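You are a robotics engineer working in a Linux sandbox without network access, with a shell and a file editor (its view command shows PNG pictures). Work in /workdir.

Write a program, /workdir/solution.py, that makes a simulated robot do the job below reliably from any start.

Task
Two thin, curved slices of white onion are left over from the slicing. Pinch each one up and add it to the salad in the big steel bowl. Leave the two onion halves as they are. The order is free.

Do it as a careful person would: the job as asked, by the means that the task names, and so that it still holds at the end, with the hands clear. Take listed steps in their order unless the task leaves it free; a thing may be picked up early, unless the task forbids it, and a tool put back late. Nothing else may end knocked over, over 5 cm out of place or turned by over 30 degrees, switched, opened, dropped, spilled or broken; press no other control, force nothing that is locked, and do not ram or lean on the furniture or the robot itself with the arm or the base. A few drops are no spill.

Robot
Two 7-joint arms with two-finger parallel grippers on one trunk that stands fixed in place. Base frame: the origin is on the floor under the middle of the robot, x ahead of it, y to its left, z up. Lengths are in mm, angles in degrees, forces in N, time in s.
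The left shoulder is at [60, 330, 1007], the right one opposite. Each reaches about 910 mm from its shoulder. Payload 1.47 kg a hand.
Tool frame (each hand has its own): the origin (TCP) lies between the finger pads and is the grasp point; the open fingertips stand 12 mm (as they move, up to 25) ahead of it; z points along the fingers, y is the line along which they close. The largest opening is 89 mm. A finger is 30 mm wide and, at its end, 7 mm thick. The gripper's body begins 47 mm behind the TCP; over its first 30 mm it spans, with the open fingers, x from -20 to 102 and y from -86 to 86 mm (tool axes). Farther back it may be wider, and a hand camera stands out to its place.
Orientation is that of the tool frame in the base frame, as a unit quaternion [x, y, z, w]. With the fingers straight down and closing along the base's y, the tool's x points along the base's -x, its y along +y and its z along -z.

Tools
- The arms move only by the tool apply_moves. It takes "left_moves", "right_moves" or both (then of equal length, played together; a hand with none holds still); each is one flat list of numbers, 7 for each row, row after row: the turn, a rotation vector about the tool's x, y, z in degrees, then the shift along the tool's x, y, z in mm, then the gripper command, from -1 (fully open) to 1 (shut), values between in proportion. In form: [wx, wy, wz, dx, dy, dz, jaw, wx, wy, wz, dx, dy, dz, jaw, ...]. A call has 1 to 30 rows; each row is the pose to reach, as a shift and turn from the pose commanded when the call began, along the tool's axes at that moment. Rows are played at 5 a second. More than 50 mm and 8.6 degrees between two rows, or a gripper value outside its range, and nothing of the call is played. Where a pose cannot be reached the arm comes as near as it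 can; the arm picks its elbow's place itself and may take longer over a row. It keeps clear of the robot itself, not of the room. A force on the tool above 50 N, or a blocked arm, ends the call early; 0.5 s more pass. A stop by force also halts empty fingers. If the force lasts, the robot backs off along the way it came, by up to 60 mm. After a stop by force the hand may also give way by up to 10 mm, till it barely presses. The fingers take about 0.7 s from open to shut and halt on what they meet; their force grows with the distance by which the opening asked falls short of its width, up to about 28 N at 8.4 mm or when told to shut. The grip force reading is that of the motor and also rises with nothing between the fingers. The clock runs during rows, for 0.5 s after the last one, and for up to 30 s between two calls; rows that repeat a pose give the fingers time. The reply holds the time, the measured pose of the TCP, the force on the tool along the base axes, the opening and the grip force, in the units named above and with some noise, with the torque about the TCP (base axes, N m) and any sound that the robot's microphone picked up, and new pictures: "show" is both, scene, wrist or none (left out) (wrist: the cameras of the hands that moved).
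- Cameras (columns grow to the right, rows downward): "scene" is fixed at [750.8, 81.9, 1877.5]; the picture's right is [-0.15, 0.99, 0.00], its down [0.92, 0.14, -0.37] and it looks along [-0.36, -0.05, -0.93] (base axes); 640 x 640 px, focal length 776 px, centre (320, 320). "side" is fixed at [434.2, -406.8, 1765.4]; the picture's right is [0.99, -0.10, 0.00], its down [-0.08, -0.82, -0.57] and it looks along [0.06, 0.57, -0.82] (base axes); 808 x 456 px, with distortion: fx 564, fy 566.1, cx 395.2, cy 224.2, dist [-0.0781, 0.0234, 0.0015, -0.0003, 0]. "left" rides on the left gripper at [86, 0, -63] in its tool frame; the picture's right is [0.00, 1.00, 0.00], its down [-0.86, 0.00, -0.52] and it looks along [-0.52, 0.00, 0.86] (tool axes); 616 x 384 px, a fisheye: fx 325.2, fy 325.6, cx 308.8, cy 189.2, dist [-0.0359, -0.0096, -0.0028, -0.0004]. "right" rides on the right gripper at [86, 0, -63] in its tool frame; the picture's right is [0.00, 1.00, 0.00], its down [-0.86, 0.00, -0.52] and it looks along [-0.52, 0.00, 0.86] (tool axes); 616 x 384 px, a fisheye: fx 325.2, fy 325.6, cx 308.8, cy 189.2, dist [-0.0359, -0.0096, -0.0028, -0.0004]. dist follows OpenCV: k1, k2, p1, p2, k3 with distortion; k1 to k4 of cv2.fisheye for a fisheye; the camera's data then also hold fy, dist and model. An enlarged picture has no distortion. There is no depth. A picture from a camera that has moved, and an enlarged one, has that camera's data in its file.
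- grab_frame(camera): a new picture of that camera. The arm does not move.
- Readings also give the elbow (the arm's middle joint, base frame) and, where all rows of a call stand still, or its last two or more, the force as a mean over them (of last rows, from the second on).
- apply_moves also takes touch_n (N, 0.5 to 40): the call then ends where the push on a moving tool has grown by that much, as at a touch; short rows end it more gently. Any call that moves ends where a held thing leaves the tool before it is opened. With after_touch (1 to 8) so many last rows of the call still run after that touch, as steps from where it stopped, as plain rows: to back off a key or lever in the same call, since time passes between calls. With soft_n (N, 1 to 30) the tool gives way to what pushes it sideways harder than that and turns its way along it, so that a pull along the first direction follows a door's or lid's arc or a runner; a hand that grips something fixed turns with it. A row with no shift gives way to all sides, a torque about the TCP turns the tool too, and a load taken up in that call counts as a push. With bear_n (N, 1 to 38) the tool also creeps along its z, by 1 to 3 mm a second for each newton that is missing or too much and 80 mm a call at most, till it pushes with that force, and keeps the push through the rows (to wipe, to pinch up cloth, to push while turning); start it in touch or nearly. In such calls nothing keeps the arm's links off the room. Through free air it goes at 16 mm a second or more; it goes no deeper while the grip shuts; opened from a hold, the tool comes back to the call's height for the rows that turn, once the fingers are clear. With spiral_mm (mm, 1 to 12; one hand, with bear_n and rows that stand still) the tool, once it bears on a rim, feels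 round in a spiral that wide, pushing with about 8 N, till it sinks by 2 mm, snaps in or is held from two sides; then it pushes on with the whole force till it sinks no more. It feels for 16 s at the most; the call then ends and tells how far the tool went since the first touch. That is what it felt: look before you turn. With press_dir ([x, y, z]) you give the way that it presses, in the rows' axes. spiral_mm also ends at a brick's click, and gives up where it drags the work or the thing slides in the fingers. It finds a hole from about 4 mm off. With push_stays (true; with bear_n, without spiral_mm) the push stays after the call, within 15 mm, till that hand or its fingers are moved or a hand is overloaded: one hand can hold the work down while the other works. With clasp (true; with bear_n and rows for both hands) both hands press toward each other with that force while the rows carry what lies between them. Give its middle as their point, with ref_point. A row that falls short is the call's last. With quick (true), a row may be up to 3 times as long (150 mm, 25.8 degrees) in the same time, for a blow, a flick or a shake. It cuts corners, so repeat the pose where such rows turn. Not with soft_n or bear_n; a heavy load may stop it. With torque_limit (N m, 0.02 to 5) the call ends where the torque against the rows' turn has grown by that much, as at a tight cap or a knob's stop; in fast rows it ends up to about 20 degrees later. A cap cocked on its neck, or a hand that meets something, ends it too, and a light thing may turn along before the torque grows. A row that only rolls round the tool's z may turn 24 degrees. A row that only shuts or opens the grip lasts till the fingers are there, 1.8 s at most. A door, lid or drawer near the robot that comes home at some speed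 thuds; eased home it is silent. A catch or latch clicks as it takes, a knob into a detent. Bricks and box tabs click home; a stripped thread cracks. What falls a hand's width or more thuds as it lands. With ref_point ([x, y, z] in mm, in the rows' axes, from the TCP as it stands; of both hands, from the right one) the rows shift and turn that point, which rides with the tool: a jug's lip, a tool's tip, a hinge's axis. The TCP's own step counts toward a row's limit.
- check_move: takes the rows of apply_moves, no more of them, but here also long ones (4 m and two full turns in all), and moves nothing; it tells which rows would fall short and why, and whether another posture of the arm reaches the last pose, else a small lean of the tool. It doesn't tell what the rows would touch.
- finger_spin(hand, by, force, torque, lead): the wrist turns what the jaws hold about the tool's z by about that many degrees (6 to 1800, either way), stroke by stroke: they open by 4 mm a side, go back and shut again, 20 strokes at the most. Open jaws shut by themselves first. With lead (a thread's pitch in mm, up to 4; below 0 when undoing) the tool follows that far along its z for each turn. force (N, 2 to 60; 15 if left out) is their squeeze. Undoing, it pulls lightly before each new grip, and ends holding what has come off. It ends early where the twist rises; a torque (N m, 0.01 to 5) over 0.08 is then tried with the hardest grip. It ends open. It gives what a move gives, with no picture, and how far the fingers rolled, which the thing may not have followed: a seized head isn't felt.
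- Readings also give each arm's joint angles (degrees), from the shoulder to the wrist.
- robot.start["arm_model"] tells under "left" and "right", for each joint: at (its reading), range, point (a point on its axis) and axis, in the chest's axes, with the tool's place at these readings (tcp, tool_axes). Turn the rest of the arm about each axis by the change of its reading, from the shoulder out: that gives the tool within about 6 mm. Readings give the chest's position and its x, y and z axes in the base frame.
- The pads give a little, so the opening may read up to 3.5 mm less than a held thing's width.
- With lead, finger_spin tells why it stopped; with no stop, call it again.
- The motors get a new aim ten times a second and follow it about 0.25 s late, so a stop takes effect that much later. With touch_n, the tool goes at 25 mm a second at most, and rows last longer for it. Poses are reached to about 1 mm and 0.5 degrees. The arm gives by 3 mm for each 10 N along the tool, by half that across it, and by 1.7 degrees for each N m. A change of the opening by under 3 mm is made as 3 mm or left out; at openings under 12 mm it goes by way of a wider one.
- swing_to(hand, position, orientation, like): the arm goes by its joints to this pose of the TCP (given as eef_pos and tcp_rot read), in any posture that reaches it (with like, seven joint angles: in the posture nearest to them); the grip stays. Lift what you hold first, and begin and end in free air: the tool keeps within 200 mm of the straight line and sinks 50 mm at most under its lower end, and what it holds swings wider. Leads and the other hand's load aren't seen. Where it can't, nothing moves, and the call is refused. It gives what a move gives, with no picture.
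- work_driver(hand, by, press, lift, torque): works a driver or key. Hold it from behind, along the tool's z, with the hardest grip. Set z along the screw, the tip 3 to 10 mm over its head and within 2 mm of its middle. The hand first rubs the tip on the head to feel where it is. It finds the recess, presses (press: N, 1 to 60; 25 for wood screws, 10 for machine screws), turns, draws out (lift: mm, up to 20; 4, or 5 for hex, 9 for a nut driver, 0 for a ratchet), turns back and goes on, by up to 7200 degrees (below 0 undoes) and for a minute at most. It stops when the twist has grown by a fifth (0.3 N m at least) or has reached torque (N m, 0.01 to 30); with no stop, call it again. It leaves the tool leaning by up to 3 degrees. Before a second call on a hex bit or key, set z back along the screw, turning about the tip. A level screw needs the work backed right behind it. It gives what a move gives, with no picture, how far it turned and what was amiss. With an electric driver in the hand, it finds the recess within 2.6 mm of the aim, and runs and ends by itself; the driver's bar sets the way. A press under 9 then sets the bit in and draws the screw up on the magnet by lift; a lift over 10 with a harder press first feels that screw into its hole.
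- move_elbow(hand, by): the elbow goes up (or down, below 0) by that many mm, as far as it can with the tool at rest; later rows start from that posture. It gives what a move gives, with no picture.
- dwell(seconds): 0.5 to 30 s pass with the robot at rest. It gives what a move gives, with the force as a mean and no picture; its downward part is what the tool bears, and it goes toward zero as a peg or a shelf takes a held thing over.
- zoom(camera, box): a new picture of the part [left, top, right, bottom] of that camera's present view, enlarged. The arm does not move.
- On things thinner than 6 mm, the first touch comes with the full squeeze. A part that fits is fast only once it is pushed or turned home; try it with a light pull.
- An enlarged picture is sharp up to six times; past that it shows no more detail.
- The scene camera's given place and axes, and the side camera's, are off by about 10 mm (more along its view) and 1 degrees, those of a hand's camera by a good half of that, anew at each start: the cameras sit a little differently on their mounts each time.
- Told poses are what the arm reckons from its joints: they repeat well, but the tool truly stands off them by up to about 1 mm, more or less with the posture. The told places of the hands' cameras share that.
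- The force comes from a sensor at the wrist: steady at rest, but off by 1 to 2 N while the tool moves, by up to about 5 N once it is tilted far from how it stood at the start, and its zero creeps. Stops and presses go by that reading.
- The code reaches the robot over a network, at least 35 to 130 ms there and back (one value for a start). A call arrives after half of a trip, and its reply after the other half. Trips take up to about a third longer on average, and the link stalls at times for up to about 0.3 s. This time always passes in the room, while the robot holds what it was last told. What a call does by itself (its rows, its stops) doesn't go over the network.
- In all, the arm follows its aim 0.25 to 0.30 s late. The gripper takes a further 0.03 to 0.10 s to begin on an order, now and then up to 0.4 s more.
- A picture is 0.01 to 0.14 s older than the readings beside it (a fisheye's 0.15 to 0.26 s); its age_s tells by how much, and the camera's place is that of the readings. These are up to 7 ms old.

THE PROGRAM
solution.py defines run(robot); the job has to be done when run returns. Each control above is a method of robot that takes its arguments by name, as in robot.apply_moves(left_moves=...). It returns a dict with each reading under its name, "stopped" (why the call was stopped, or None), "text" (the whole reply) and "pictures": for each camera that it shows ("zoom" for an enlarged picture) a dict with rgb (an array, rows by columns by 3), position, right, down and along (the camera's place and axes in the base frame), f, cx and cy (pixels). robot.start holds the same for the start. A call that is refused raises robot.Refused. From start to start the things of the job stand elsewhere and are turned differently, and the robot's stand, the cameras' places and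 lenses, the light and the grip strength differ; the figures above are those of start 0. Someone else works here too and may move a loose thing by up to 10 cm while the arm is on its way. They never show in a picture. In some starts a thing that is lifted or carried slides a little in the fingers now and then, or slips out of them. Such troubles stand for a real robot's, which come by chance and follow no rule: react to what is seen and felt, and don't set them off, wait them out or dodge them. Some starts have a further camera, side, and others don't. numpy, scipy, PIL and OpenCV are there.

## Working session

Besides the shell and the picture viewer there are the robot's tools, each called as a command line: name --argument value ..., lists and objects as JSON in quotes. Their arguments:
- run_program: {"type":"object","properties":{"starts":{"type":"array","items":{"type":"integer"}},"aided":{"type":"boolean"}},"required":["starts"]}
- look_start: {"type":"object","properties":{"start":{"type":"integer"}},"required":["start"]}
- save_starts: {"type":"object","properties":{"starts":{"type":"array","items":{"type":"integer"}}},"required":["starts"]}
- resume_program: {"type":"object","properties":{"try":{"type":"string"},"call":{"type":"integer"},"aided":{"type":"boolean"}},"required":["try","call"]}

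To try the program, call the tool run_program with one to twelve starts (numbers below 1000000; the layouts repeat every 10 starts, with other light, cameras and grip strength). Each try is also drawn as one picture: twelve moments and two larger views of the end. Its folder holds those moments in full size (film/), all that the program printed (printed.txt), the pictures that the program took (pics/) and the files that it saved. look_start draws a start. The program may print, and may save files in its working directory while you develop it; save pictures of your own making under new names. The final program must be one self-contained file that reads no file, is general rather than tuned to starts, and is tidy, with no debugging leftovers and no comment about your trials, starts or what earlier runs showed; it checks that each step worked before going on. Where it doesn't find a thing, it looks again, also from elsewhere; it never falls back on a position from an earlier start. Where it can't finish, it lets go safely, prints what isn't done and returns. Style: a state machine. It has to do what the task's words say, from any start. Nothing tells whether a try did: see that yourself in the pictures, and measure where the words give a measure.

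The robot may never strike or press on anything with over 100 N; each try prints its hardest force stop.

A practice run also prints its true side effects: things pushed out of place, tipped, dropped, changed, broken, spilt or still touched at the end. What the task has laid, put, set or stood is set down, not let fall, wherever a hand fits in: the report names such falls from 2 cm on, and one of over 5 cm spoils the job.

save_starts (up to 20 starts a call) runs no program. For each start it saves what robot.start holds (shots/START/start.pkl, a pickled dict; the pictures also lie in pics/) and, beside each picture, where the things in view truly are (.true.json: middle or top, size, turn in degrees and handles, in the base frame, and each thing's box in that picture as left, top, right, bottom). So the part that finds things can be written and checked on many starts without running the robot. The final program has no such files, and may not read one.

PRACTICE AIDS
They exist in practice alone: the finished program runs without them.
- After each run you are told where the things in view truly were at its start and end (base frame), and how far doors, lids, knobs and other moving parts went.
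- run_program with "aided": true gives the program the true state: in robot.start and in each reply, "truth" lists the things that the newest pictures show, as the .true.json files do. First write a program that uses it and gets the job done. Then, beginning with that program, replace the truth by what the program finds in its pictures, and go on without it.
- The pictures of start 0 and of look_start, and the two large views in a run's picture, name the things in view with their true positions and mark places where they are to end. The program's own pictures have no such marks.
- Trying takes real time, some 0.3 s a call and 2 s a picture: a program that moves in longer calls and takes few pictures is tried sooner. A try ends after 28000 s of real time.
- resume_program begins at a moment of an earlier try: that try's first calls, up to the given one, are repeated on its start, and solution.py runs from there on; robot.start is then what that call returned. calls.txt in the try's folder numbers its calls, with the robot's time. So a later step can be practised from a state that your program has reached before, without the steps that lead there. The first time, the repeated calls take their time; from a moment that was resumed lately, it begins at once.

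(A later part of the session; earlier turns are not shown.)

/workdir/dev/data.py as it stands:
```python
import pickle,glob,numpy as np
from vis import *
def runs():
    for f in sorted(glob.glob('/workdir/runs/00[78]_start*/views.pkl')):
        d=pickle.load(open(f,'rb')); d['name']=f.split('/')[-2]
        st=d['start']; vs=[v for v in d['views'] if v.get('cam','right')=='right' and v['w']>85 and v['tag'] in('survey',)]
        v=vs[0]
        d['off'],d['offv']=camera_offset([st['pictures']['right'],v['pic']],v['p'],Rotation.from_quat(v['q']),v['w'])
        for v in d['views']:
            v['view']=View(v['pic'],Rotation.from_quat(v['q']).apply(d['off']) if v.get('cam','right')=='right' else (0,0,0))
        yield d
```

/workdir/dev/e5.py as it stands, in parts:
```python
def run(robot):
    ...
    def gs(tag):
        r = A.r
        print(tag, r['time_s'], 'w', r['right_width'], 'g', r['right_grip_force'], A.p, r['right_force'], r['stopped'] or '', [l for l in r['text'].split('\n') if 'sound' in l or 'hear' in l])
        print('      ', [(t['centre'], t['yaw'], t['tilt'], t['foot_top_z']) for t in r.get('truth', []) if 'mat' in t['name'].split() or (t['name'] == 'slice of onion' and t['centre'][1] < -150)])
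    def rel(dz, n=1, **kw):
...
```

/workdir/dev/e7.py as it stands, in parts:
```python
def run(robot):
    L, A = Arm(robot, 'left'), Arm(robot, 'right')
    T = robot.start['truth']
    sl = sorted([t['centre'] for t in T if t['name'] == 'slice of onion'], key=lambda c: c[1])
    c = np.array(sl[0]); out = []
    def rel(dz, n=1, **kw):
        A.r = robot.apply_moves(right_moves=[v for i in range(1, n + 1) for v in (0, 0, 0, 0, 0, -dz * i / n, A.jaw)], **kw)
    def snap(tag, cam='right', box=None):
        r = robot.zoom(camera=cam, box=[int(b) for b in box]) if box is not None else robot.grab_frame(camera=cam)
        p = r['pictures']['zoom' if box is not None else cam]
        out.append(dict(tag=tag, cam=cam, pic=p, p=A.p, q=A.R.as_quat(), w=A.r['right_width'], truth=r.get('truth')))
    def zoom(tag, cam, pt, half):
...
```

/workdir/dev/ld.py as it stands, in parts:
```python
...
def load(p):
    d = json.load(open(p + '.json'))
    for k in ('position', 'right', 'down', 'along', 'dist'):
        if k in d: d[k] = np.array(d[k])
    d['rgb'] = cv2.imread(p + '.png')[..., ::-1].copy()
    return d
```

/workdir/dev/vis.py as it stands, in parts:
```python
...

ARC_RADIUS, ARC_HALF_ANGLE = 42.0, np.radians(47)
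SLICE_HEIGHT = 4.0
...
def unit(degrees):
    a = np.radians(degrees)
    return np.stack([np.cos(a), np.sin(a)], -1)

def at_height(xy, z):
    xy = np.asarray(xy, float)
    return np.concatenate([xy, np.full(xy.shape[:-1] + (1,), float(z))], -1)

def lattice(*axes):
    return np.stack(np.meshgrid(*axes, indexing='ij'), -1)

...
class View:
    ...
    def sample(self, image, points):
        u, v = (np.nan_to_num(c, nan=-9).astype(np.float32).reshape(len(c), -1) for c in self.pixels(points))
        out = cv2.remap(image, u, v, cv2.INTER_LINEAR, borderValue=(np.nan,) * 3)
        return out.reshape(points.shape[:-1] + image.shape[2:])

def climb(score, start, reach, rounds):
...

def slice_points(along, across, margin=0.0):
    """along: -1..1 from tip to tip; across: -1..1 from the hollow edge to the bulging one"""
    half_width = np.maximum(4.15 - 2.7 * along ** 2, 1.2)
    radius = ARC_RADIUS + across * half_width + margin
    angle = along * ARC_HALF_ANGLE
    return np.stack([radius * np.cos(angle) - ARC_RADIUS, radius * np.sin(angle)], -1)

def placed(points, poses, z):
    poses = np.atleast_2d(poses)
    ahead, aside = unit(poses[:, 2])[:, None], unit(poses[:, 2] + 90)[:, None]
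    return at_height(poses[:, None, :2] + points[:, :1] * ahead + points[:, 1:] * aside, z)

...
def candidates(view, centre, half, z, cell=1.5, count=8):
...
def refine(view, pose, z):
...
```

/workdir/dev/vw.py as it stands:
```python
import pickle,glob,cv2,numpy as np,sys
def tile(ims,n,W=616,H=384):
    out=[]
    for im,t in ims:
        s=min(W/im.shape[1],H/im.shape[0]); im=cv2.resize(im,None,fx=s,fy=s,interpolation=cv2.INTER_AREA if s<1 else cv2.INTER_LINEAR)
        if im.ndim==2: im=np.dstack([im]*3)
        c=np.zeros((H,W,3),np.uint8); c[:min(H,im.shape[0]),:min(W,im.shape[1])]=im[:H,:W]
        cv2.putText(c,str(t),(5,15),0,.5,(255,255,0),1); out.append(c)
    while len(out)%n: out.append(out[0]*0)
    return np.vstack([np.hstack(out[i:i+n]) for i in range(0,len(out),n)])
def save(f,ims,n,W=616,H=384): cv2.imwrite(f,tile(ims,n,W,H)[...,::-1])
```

View /workdir/v/a.png

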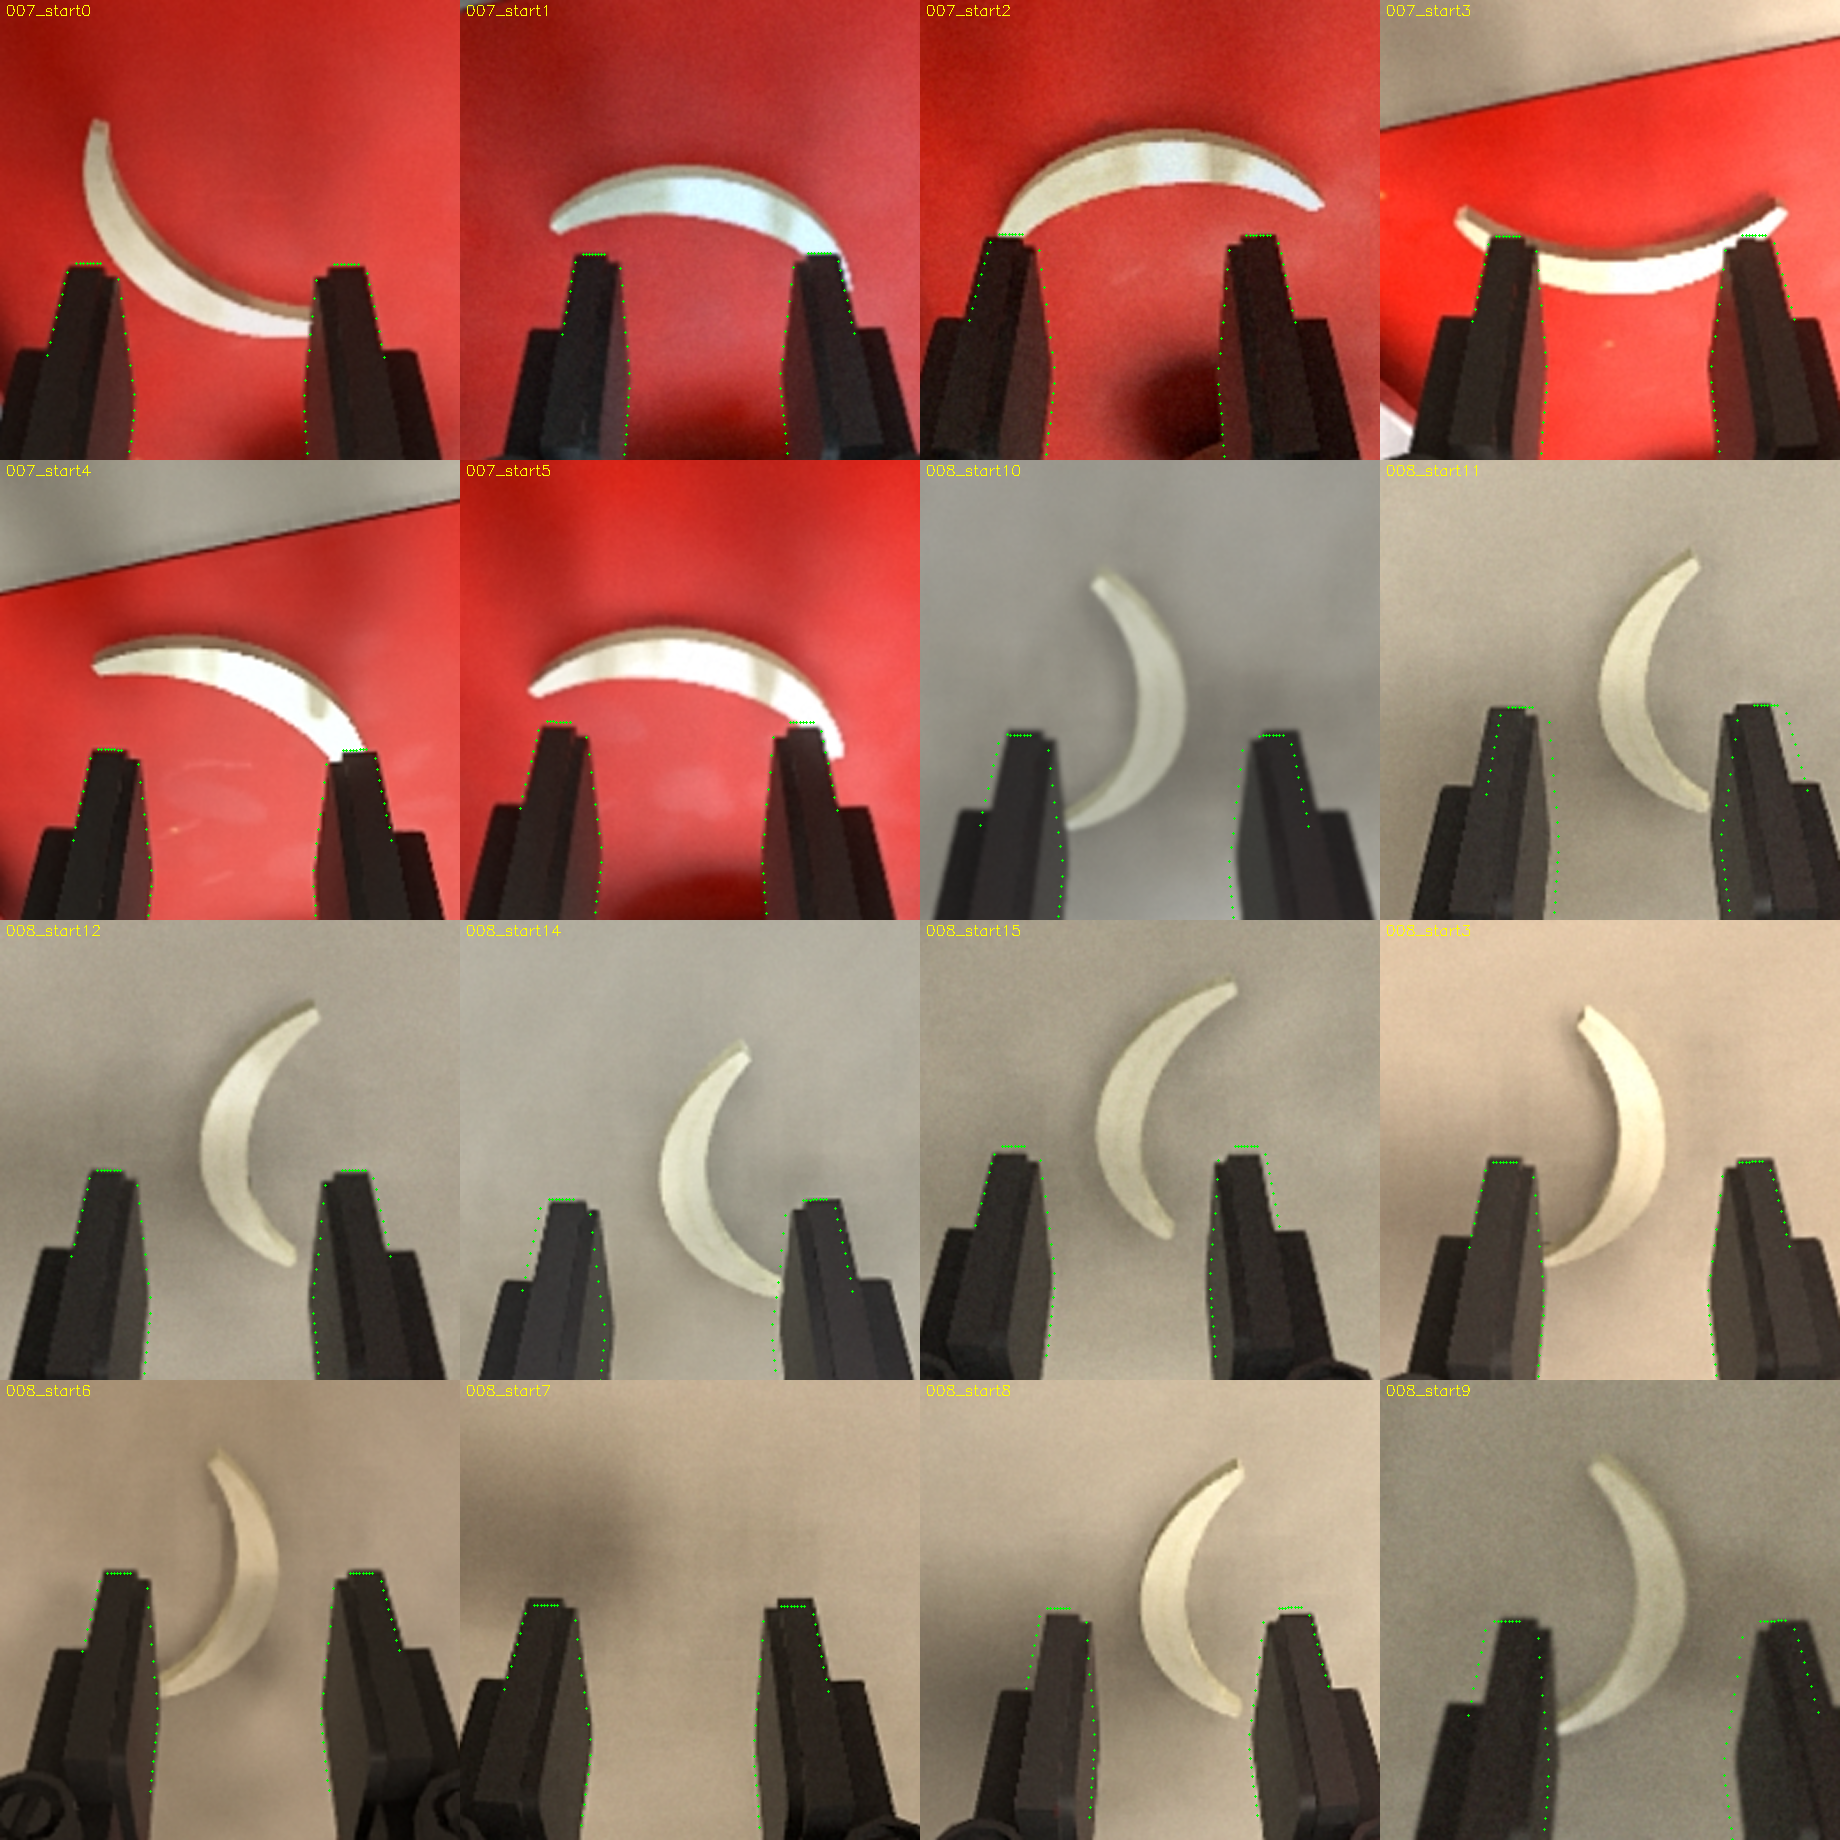

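```bash
cd /workdir/dev; cat > t2.py <<'E'
from data import *
import time,json
np.set_printoptions(precision=1,suppress=True,linewidth=200)
def tcentre(pose):
    a=np.tile(np.linspace(-1,1,30),2); s=np.repeat([-1,1],30)
    P=placed(slice_points(a,s),pose,0)[0,:,:2]
    return (P.min(0)+P.max(0))/2, P.max(0)-P.min(0)
for d in runs():
    line=d['name'][4:]
    for v in d['views']:
        if v['tag']=='hand' or v.get('cam','right')!='right': continue
        T=[t for t in v['truth'] if t['name']=='slice of onion']
        if not T: continue
        t=min(T,key=lambda t:np.hypot(*(np.array(t['centre'][:2])-v['p'][:2])))
        z=t['foot_top_z'][1]
        c=candidates(v['view'],np.array(t['centre'][:2]),60,z)
        if not c: line+=' | %s none'%v['tag'][0]; continue
        pose,val=refine(v['view'],c[0][0],z)
        e=tcentre(pose)[0]-t['centre'][:2]
        line+=' | %s %4.1f %4.1f %3d %.2f'%(v['tag'][0],*e,pose[2],c[0][1])
    print(line)
E
time python3 t2.py
```

```text
start0 | s -4.6 -2.4 294 0.76 | l -2.5 -1.8 296 0.82 | l -2.3 -0.6 298 0.81 | l -0.6 -0.6 300 0.83 | l  0.4 -1.7 300 0.86 | h  1.4 -2.0 299 0.73 | h  0.6  0.0 304 0.70 | h -1.9 -1.6 296 0.78
start1 | s  1.6  0.5 146 0.72 | l  2.5  0.6 148 0.82 | l  1.2 -1.3 150 0.80 | l  0.3 -1.2 146 0.84 | l -1.5 -0.8 151 0.83 | h -0.1  1.2 142 0.71 | h  0.3 -0.5 146 0.82 | h -1.1 -0.4 153 0.78
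start2 | s -3.3 -3.2 281 0.77 | l -5.3  1.0 176 0.80 | l -4.1  0.9 176 0.80 | l -6.8  3.6 178 0.81 | l -2.4  3.2 176 0.83 | h  0.9  4.7 173 0.66 | h -6.3  3.2 178 0.83 | h -4.9  3.6 171 0.75
start3 | s -5.7  1.4 145 0.80 | l  2.4 -0.4 348 0.81 | l  4.6 -1.8 347 0.81 | l  4.5  1.0 349 0.86 | l  5.9 -1.2 348 0.87 | h  6.2 -0.2 348 0.85 | h  5.0  1.6 350 0.88 | h  4.5 -0.3 350 0.58
start4 | s 10.5  1.1 354 0.79 | l  7.2  0.6 128 0.87 | l  1.6  1.9 127 0.84 | l  1.8  1.2 129 0.87 | l  0.9  2.0 131 0.88 | h  3.3  4.6 121 0.76 | h  2.6  2.4 127 0.77 | h -0.1  0.8 133 0.73
start5 | s  7.1 -4.7 346 0.75 | l  2.1 -1.0 150 0.80 | l  0.5  0.0 150 0.79 | l -0.3 -1.0 150 0.83 | l -1.3 -1.4 151 0.83 | h  1.4  3.2 136 0.70 | h -0.3 -1.4 152 0.78 | h -0.1  0.5 152 0.77
start10 | h  2.1 -1.7 292 0.74 | h  1.5 -1.9 293 0.78 | l  0.5 -2.0 292 0.80 | l -1.2 -2.7 291 0.78 | l -0.3 -2.4 292 0.75 | l  0.1 -2.4 290 0.79 | s -0.4 -3.6 291 0.75
start11 | h -3.8  1.3 157 0.59 | h -3.9  0.8 159 0.69 | l -3.9  0.7 158 0.80 | l -2.7  0.5 156 0.77 | l -1.2  0.4 156 0.76 | l -2.6  2.1 156 0.78 | s  0.7  3.0 154 0.72
start12 | h -5.9 -0.2 174 0.63 | h -5.7  0.0 174 0.65 | l -5.4 -0.1 173 0.75 | l -5.9 -0.8 174 0.73 | l -3.8  1.8 169 0.76 | l -5.6  1.1 173 0.79 | s -4.8  0.3 172 0.71
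start14 | h  2.5  1.3 137 0.66 | h -0.2 -2.2 147 0.73 | l  0.9 -0.8 141 0.80 | l  1.3 -0.3 140 0.77 | l  2.1  2.6 136 0.72 | l  0.9 -0.0 138 0.78 | s  2.2  1.1 140 0.75
start15 | h  0.1 -0.1 138 0.61 | h  0.2 -0.2 140 0.73 | l -0.4 -0.3 139 0.75 | l -0.7 -1.1 140 0.76 | l  1.7  1.0 137 0.75 | l -0.9  0.2 141 0.77 | s  1.6 -0.2 136 0.72
start3 | h  3.6  2.0 339 0.50 | h  4.1  1.8 340 0.65 | l  4.5  1.8 339 0.80 | l  3.7  2.2 339 0.83 | l  1.1  0.1 338 0.78 | l  5.3 -0.9 339 0.82 | s -1.7  0.8 336 0.79
start6 | h -1.8  2.4  40 0.53 | h -0.3  0.6  36 0.55 | l  0.5 -0.6  34 0.79 | l  2.5  0.1  33 0.79 | l  0.6 -1.9  33 0.77 | l  5.5 -1.8  34 0.78 | s -1.7 -2.0  35 0.75
start7 | h -4.2 -1.0 299 0.75 | h -3.8 -1.4 299 0.77 | l -3.0 -1.3 300 0.83 | l -2.7 -1.2 301 0.83 | l -3.7 -2.9 300 0.84 | l none | s -3.7 -2.6 300 0.81
start8 | h  0.6  0.2 146 0.56 | h -1.7 -2.8 159 0.66 | l -0.5 -0.4 154 0.74 | l -0.6  0.3 154 0.75 | l -2.0  1.0 154 0.78 | l  0.2  0.1 153 0.82 | s -3.6  3.2 152 0.70
start9 | h  0.2 -4.0 289 0.70 | h -0.0 -4.5 288 0.69 | l  0.8 -4.8 290 0.75 | l  1.8 -3.2 289 0.76 | l -0.1 -1.2 290 0.77 | l -0.8 -6.1 289 0.78 | s  0.2  0.1 291 0.71
real	0m5.213s
user	0m5.291s
sys	0m0.112s
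```

```bash
cd /workdir/dev; python3 - <<'E'
s=open('vis.py').read()
i=s.index('def slice_points')
s=s[:i]+'''def half_width(along):
    return np.maximum(4.15 - 2.7 * along ** 2, 1.2)

def arc_points(poses, along, outward, z):
    """poses: rows of (arc's centre x, y, heading)"""
    poses = np.atleast_2d(poses)[:, None]
    ray = unit(poses[..., 2] + along * ARC_HALF_ANGLE)
    return at_height(poses[..., :2] + ray * (ARC_RADIUS + outward)[:, None], z)

def slice_kernel(heading, cell):
    n = int(42 / cell)
    p = lattice(*[np.arange(-n, n + 1) * cell] * 2)
    x, y = p @ unit(heading) + ARC_RADIUS, p @ unit(heading + 90)
    along = np.degrees(np.arctan2(y, x)) / ARC_HALF_ANGLE
    off = np.maximum(np.abs(np.hypot(x, y) - ARC_RADIUS) - half_width(along), (np.abs(along) - 1) * 34)
    inside, around = off < 0, (off > 1.5) & (off < 6)
    return (inside / inside.sum() - around / around.sum()).astype(np.float32)

def brightness(view):
    return np.log(cv2.GaussianBlur(view.rgb[..., 1], None, .7) + 60)

def candidates(view, centre, half, z, cell=1.5, count=12):
    span = np.arange(-half, half + cell, cell)
    xy = lattice(span, span) + centre
    top = np.nan_to_num(view.sample(brightness(view), at_height(xy, z)), nan=np.log(60))
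    disc = cv2.getStructuringElement(cv2.MORPH_ELLIPSE, (int(15 / cell) | 1,) * 2)
    ridge = cv2.morphologyEx(top, cv2.MORPH_TOPHAT, disc)
    ridge = ridge / np.maximum(cv2.dilate(ridge, disc), .08)
    headings = np.arange(0, 360, 12)
    match = np.array([cv2.filter2D(ridge, -1, slice_kernel(h, cell), borderType=cv2.BORDER_CONSTANT) for h in headings])
    best, heading = match.max(0), headings[match.argmax(0)]
    peaks = np.argwhere((best == maximum_filter(best, int(24 / cell))) & (best > .3))
    peaks = sorted(map(tuple, peaks), key=lambda p: -best[p])[:count]
    return [(np.array([*(xy[p] - ARC_RADIUS * unit(heading[p])), heading[p]]), best[p]) for p in peaks]

def refine(view, pose, z):
    image = brightness(view)
    along, side = np.tile(np.linspace(-.9, .9, 19), 2), np.repeat([-1, 1], 19)
    ends = np.repeat([-1, 1], 4); flat = np.zeros(8)
    inner = np.r_[along, ends * np.tile(np.linspace(.8, .98, 4), 2)], np.r_[side * (half_width(along) - 1), flat]
    outer = np.r_[along, ends * np.tile(np.linspace(1.05, 1.23, 4), 2)], np.r_[side * (half_width(along) + 1.3), flat]
    def contrast(poses):
        step = view.sample(image, arc_points(poses, *inner, z)) - view.sample(image, arc_points(poses, *outer, z))
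        return np.nan_to_num(step / np.sqrt(np.abs(step) + .03)).mean(1)
    return climb(contrast, pose, (6, 6, 16), 3)

def features(view, pose, z):
    image = brightness(view)
    along = np.linspace(-.85, .85, 18); zero = np.zeros(18)
    get = lambda a, o, im=image: view.sample(im, arc_points(pose, np.asarray(a, float), np.asarray(o, float), z))[0]
    core = get(along, zero)
    sides = np.array([get(along, s * (half_width(along) + m)) for s in (-1, 1) for m in (2.5, 6)])
    step = np.nan_to_num(core - sides)
    beyond = get([-1.35, -1.2, 1.2, 1.35], np.zeros(4))
    endstep = np.nan_to_num(core[[1, 1, -2, -2]] - beyond)
    near = np.array([step[:, :3].min(0).mean()] * 2 + [step[:, -3:].min(0).mean()] * 2)
    rgb = np.nanmedian(get(along, zero, view.rgb), 0)
    flank = np.nanmedian(np.array([get(along, s * (half_width(along) + 7), view.rgb) for s in (-1, 1)]), 1)
    return dict(cover=(step.min(0) > .02).mean(), step=np.median(step.min(0)), ends=endstep.min(), endr=(endstep / np.maximum(near, .03)).min(), rgb=rgb, flank=flank,
                even=np.nanstd(core), far=np.nanstd(sides[[1, 3]]), sym=np.nanmedian(np.abs(sides[1] - sides[3])))
'''
s=s.replace("np.radians(47)","47.0")
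open('vis.py','w').write(s)
E
cat > t3.py <<'E'
from data import *
import json,warnings; warnings.simplefilter('ignore')
items=[]
for d in runs():
    allT={}
    for v in d['views']:
        if v['tag']=='hand': continue
        T=[t['centre'] for t in v['truth'] if t['name']=='slice of onion']
        items.append((d['name'][2:]+v['tag']+v.get('cam','right'),v['view'],T,15 if v.get('cam','right')=='right' else 40))
for n in range(20):
    st=pickle.load(open(f'../shots/{n}/start.pkl','rb'))
    T=[t['centre'] for t in json.load(open(f'../shots/{n}/pics/000_scene.true.json'))['things'] if t['name']=='slice of onion']
    for k,p in st['pictures'].items(): items.append((f'shot{n}{k}',View(p),T,40))
out=[]
for name,view,T,tol in items:
    z=884.5
    for pose,m in candidates(view,np.array([620,-50]),400,z):
        pose,val=refine(view,pose,z); mid=pose[:2]+38*unit(pose[2])
        f=features(view,pose,z); f.update(name=name,m=m,val=val,mid=mid,pose=pose,pos=any(np.hypot(*(mid-t[:2]))<tol for t in T),dist=np.linalg.norm(at_height(mid,z)-view.origin))
        g=np.arange(-50,50,.8); f['im']=np.nan_to_num(view.sample(view.rgb,at_height(lattice(g,g)+mid,z))).astype(np.uint8)
        out.append(f)
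pickle.dump(out,open('/tmp/feat.pkl','wb')); print(len(items),len(out))
E
time python3 t3.py; cat > t4.py <<'E'
import pickle,numpy as np
from vw import save
np.set_printoptions(precision=2,suppress=True,linewidth=200)
F=pickle.load(open('/tmp/feat.pkl','rb'))
P=[f for f in F if f['pos'] and f['m']>.48]; N=[f for f in F if not f['pos']]
print(len(P),len(N))
for k in ('m','val','cover','step','ends','endr','even','far','sym'):
    print(k,np.nanpercentile([f[k] for f in P],[0,2,5,10,50,90,95,100]),np.nanpercentile([f[k] for f in N],[0,50,90,99,100]))
N.sort(key=lambda f:-f['m']); P.sort(key=lambda f:f['m'])
save('/workdir/v/a.png',[(f['im'],'%.2f %.2f %.1f'%(f['m'],f['cover'],f['endr'])) for f in N[:48]+P[:36]],12,150,150)
E
python3 t4.py
```

```text
238 2727
405 2309
m [0.48 0.52 0.62 0.67 0.76 0.85 0.87 0.9 ] [0.3  0.47 0.54 0.61 0.83]
val [0.2  0.28 0.34 0.38 0.56 0.83 0.89 1.01] [0.02 0.23 0.35 0.46 0.81]
cover [0.   0.67 0.79 1.   1.   1.   1.   1.  ] [0.   0.67 0.89 1.   1.  ]
step [0.   0.09 0.15 0.18 0.49 0.98 1.03 1.1 ] [-0.85  0.05  0.18  0.34  0.95]
ends [-0.25  0.    0.03  0.12  0.65  1.02  1.05  1.15] [-1.09  0.07  0.37  0.73  1.15]
endr [-6.14  0.    0.16  0.39  1.03  1.59  1.89  5.25] [-36.18   1.09  11.19  21.37  31.21]
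even [0.   0.   0.01 0.01 0.02 0.07 0.11 0.48] [0.   0.07 0.19 0.35 0.54]
far [0.01 0.01 0.01 0.02 0.05 0.11 0.16 0.32] [0.01 0.17 0.34 0.49 0.6 ]
sym [0.   0.01 0.01 0.02 0.05 0.12 0.16 0.54] [0.01 0.22 0.59 0.98 1.32]
real	2m41.548s
user	2m34.548s
sys	0m7.345s
```

View /workdir/v/a.png

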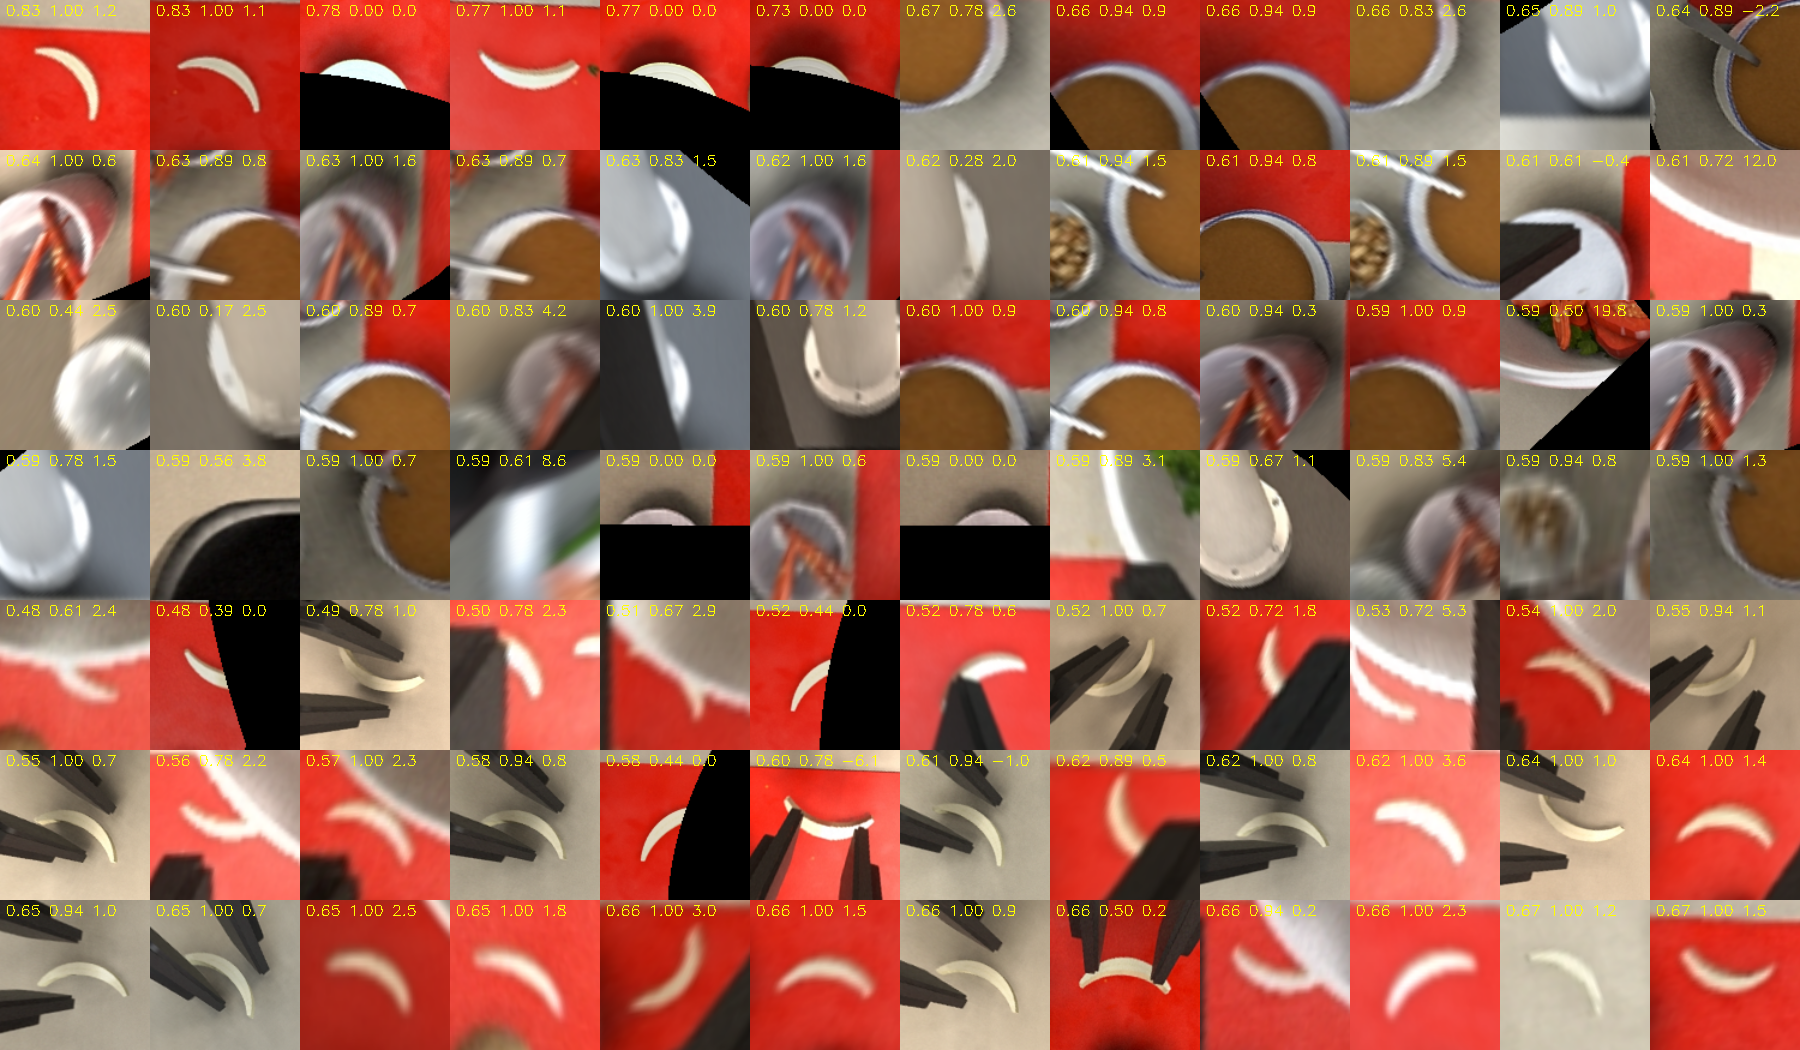

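```bash
cd /workdir/dev; python3 - <<'E'
import pickle,numpy as np
np.set_printoptions(precision=2,suppress=True,linewidth=200)
st=pickle.load(open('../shots/0/start.pkl','rb'))
print([k for k in st])
m=st['arm_model']
for s in ('left','right'):
    print(s,type(m[s]), {k:v for k,v in m[s].items() if k!='joints'} if isinstance(m[s],dict) else '')
    for j in (m[s]['joints'] if isinstance(m[s],dict) and 'joints' in m[s] else []): print(j)
for n in range(0,20,2):
    st=pickle.load(open(f'../shots/{n}/start.pkl','rb'))
    print(n,st['left_eef_pos'],st['left_joint angles'],st['right_eef_pos'],st['right_joint angles'][-1],st['chest position'], st['arm_model']['left']['joints'][1]['point'] if 'joints' in st['arm_model']['left'] else '')
print({k:(v if k!='rgb' else v.dtype) for k,v in st['pictures']['left'].items()})
import json
print([(t['name'],t['centre'],t['size']) for t in json.load(open('../shots/0/pics/000_scene.true.json'))['things'] if 'bowl' in t['name'] or 'salad' in t['name'] or 'herb' in t['name']])
E
```

```text
['stopped', 'text', 'time_s', 'left_eef_pos', 'left_tcp_rot', 'left_force', 'left_wrist_torque', 'left_width', 'left_grip_force', 'left_joint angles', 'left_elbow', 'right_eef_pos', 'right_tcp_rot', 'right_force', 'right_wrist_torque', 'right_width', 'right_grip_force', 'right_joint angles', 'right_elbow', 'chest position', 'chest axes', 'pictures', 'arm_model']
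left <class 'dict'> {'at': [52.09, -19.86, -16.13, 91.49, -5.68, 107.5, -144.82], 'range': [[-175.0, 175.0], [-116.0, 118.0], [-175.0, 175.0], [-3.0, 181.0], [-175.0, 175.0], [-95.0, 178.0], [-175.0, 175.0]], 'point': [[60.0, 330.0, 0.0], [60.0, 330.0, 0.0], [-1.1, 408.5, 275.6], [39.5, 380.1, 292.7], [291.9, 211.7, 469.6], [291.9, 211.7, 469.6], [354.1, 167.9, 372.7]], 'axis': [[0.0, 0.0, -1.0], [0.789, 0.6144, 0.0], [0.2087, -0.268, -0.9405], [0.5974, 0.7964, -0.0944], [-0.7795, 0.549, -0.3017], [0.5758, 0.8176, 0.0], [-0.0009, 0.0006, 1.0]], 'slides': [False, False, False, False, False, False, False], 'tcp': [354.2, 167.8, 222.9], 'tool_axes': [[-1.0, -0.0004, -0.0009], [-0.0004, 1.0, -0.0006], [0.0009, -0.0006, -1.0]]}
right <class 'dict'> {'at': [44.34, -18.08, -3.05, 78.41, -1.13, 119.66, -139.18], 'range': [[-175.0, 175.0], [-116.0, 118.0], [-175.0, 175.0], [-3.0, 181.0], [-175.0, 175.0], [-95.0, 178.0], [-175.0, 175.0]], 'point': [[60.0, -330.0, 0.0], [60.0, -330.0, 0.0], [-5.0, -393.5, 278.5], [32.6, -360.7, 294.8], [229.6, -192.0, 531.5], [229.6, -192.0, 531.5], [287.1, -142.3, 434.5]], 'axis': [[0.0, 0.0, 1.0], [-0.6989, 0.7152, 0.0], [-0.2219, -0.2169, 0.9506], [-0.6618, 0.7495, 0.0165], [0.6569, 0.5691, 0.4945], [-0.6545, 0.7561, -0.0006], [0.0002, -0.0007, -1.0]], 'slides': [False, False, False, False, False, False, False], 'tcp': [287.1, -142.4, 284.7], 'tool_axes': [[-1.0, -0.001, -0.0002], [-0.001, 1.0, -0.0007], [0.0002, -0.0007, -1.0]]}
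0 [354.4, 167.7, 1229.9] [52.1, -19.9, -16.1, 91.5, -5.7, 107.5, -144.8] [286.9, -142.5, 1291.6] -139.2 [0.1, -0.1, 1007.0] 
2 [383.3, 81.1, 1168.4] [32.9, -10.3, 4.1, 94.6, 0.7, 95.8, -143.0] [327.4, -213.3, 1239.0] -137.7 [0.1, 0.1, 1006.9] 
4 [382.3, 84.4, 1168.9] [38.4, -10.9, -0.9, 95.2, -0.2, 95.7, -142.6] [277.9, -158.9, 1293.9] -137.5 [0.1, -0.1, 1006.9] 
6 [309.0, 84.7, 1259.6] [39.6, -12.8, 3.8, 80.4, 0.9, 112.4, -136.4] [337.8, -197.6, 1241.8] -138.9 [0.1, -0.0, 1006.9] 
8 [370.2, 127.5, 1233.1] [57.2, -12.9, -18.9, 84.7, -4.4, 107.4, -142.6] [326.2, -214.8, 1224.8] -139.5 [0.0, -0.2, 1007.1] 
10 [345.9, 183.1, 1235.9] [81.2, -27.6, -32.9, 91.3, -15.7, 111.6, -134.7] [369.5, -130.0, 1251.8] -144.2 [-0.1, 0.1, 1007.0] 
12 [377.8, 102.2, 1212.5] [40.9, -10.2, -4.4, 86.8, -0.8, 103.4, -143.7] [338.4, -197.1, 1208.7] -138.0 [-0.0, -0.1, 1007.1] 
14 [311.2, 75.3, 1257.2] [38.7, -11.6, 5.2, 79.7, 1.1, 111.8, -135.8] [321.7, -223.4, 1290.2] -143.1 [0.0, -0.1, 1006.9] 
16 [367.0, 137.5, 1223.0] [64.6, -16.5, -24.4, 89.0, -6.9, 106.0, -140.8] [339.9, -195.6, 1212.8] -138.1 [-0.3, 0.1, 1006.9] 
18 [382.9, 83.9, 1202.4] [37.3, -8.2, 0.0, 86.6, 0.0, 101.6, -142.6] [291.9, -131.5, 1268.9] -138.3 [0.1, 0.1, 1007.0] 
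{'position': array([ 296.3,   83.1, 1265.6]), 'right': array([-0.,  1.,  0.]), 'down': array([0.86, 0.  , 0.52]), 'along': array([ 0.52,  0.  , -0.86]), 'f': 325.2, 'cx': 308.8, 'cy': 189.2, 'fy': 325.6, 'dist': array([-0.04, -0.01, -0.  , -0.  ]), 'model': 'fisheye', 'age_s': 0.193, 'rgb': dtype('uint8')}
[('big steel salad bowl', [490.0, 170.0, 929.0], [278.0, 278.0, 98.0]), ('pinch of chopped herbs', [413.0, 160.0, 917.0], [46.0, 56.0, 40.0]), ('pinch of chopped herbs', [423.0, 206.0, 915.0], [51.0, 48.0, 36.0]), ('pinch of chopped herbs', [434.0, 126.0, 903.0], [41.0, 42.0, 11.0])]
```

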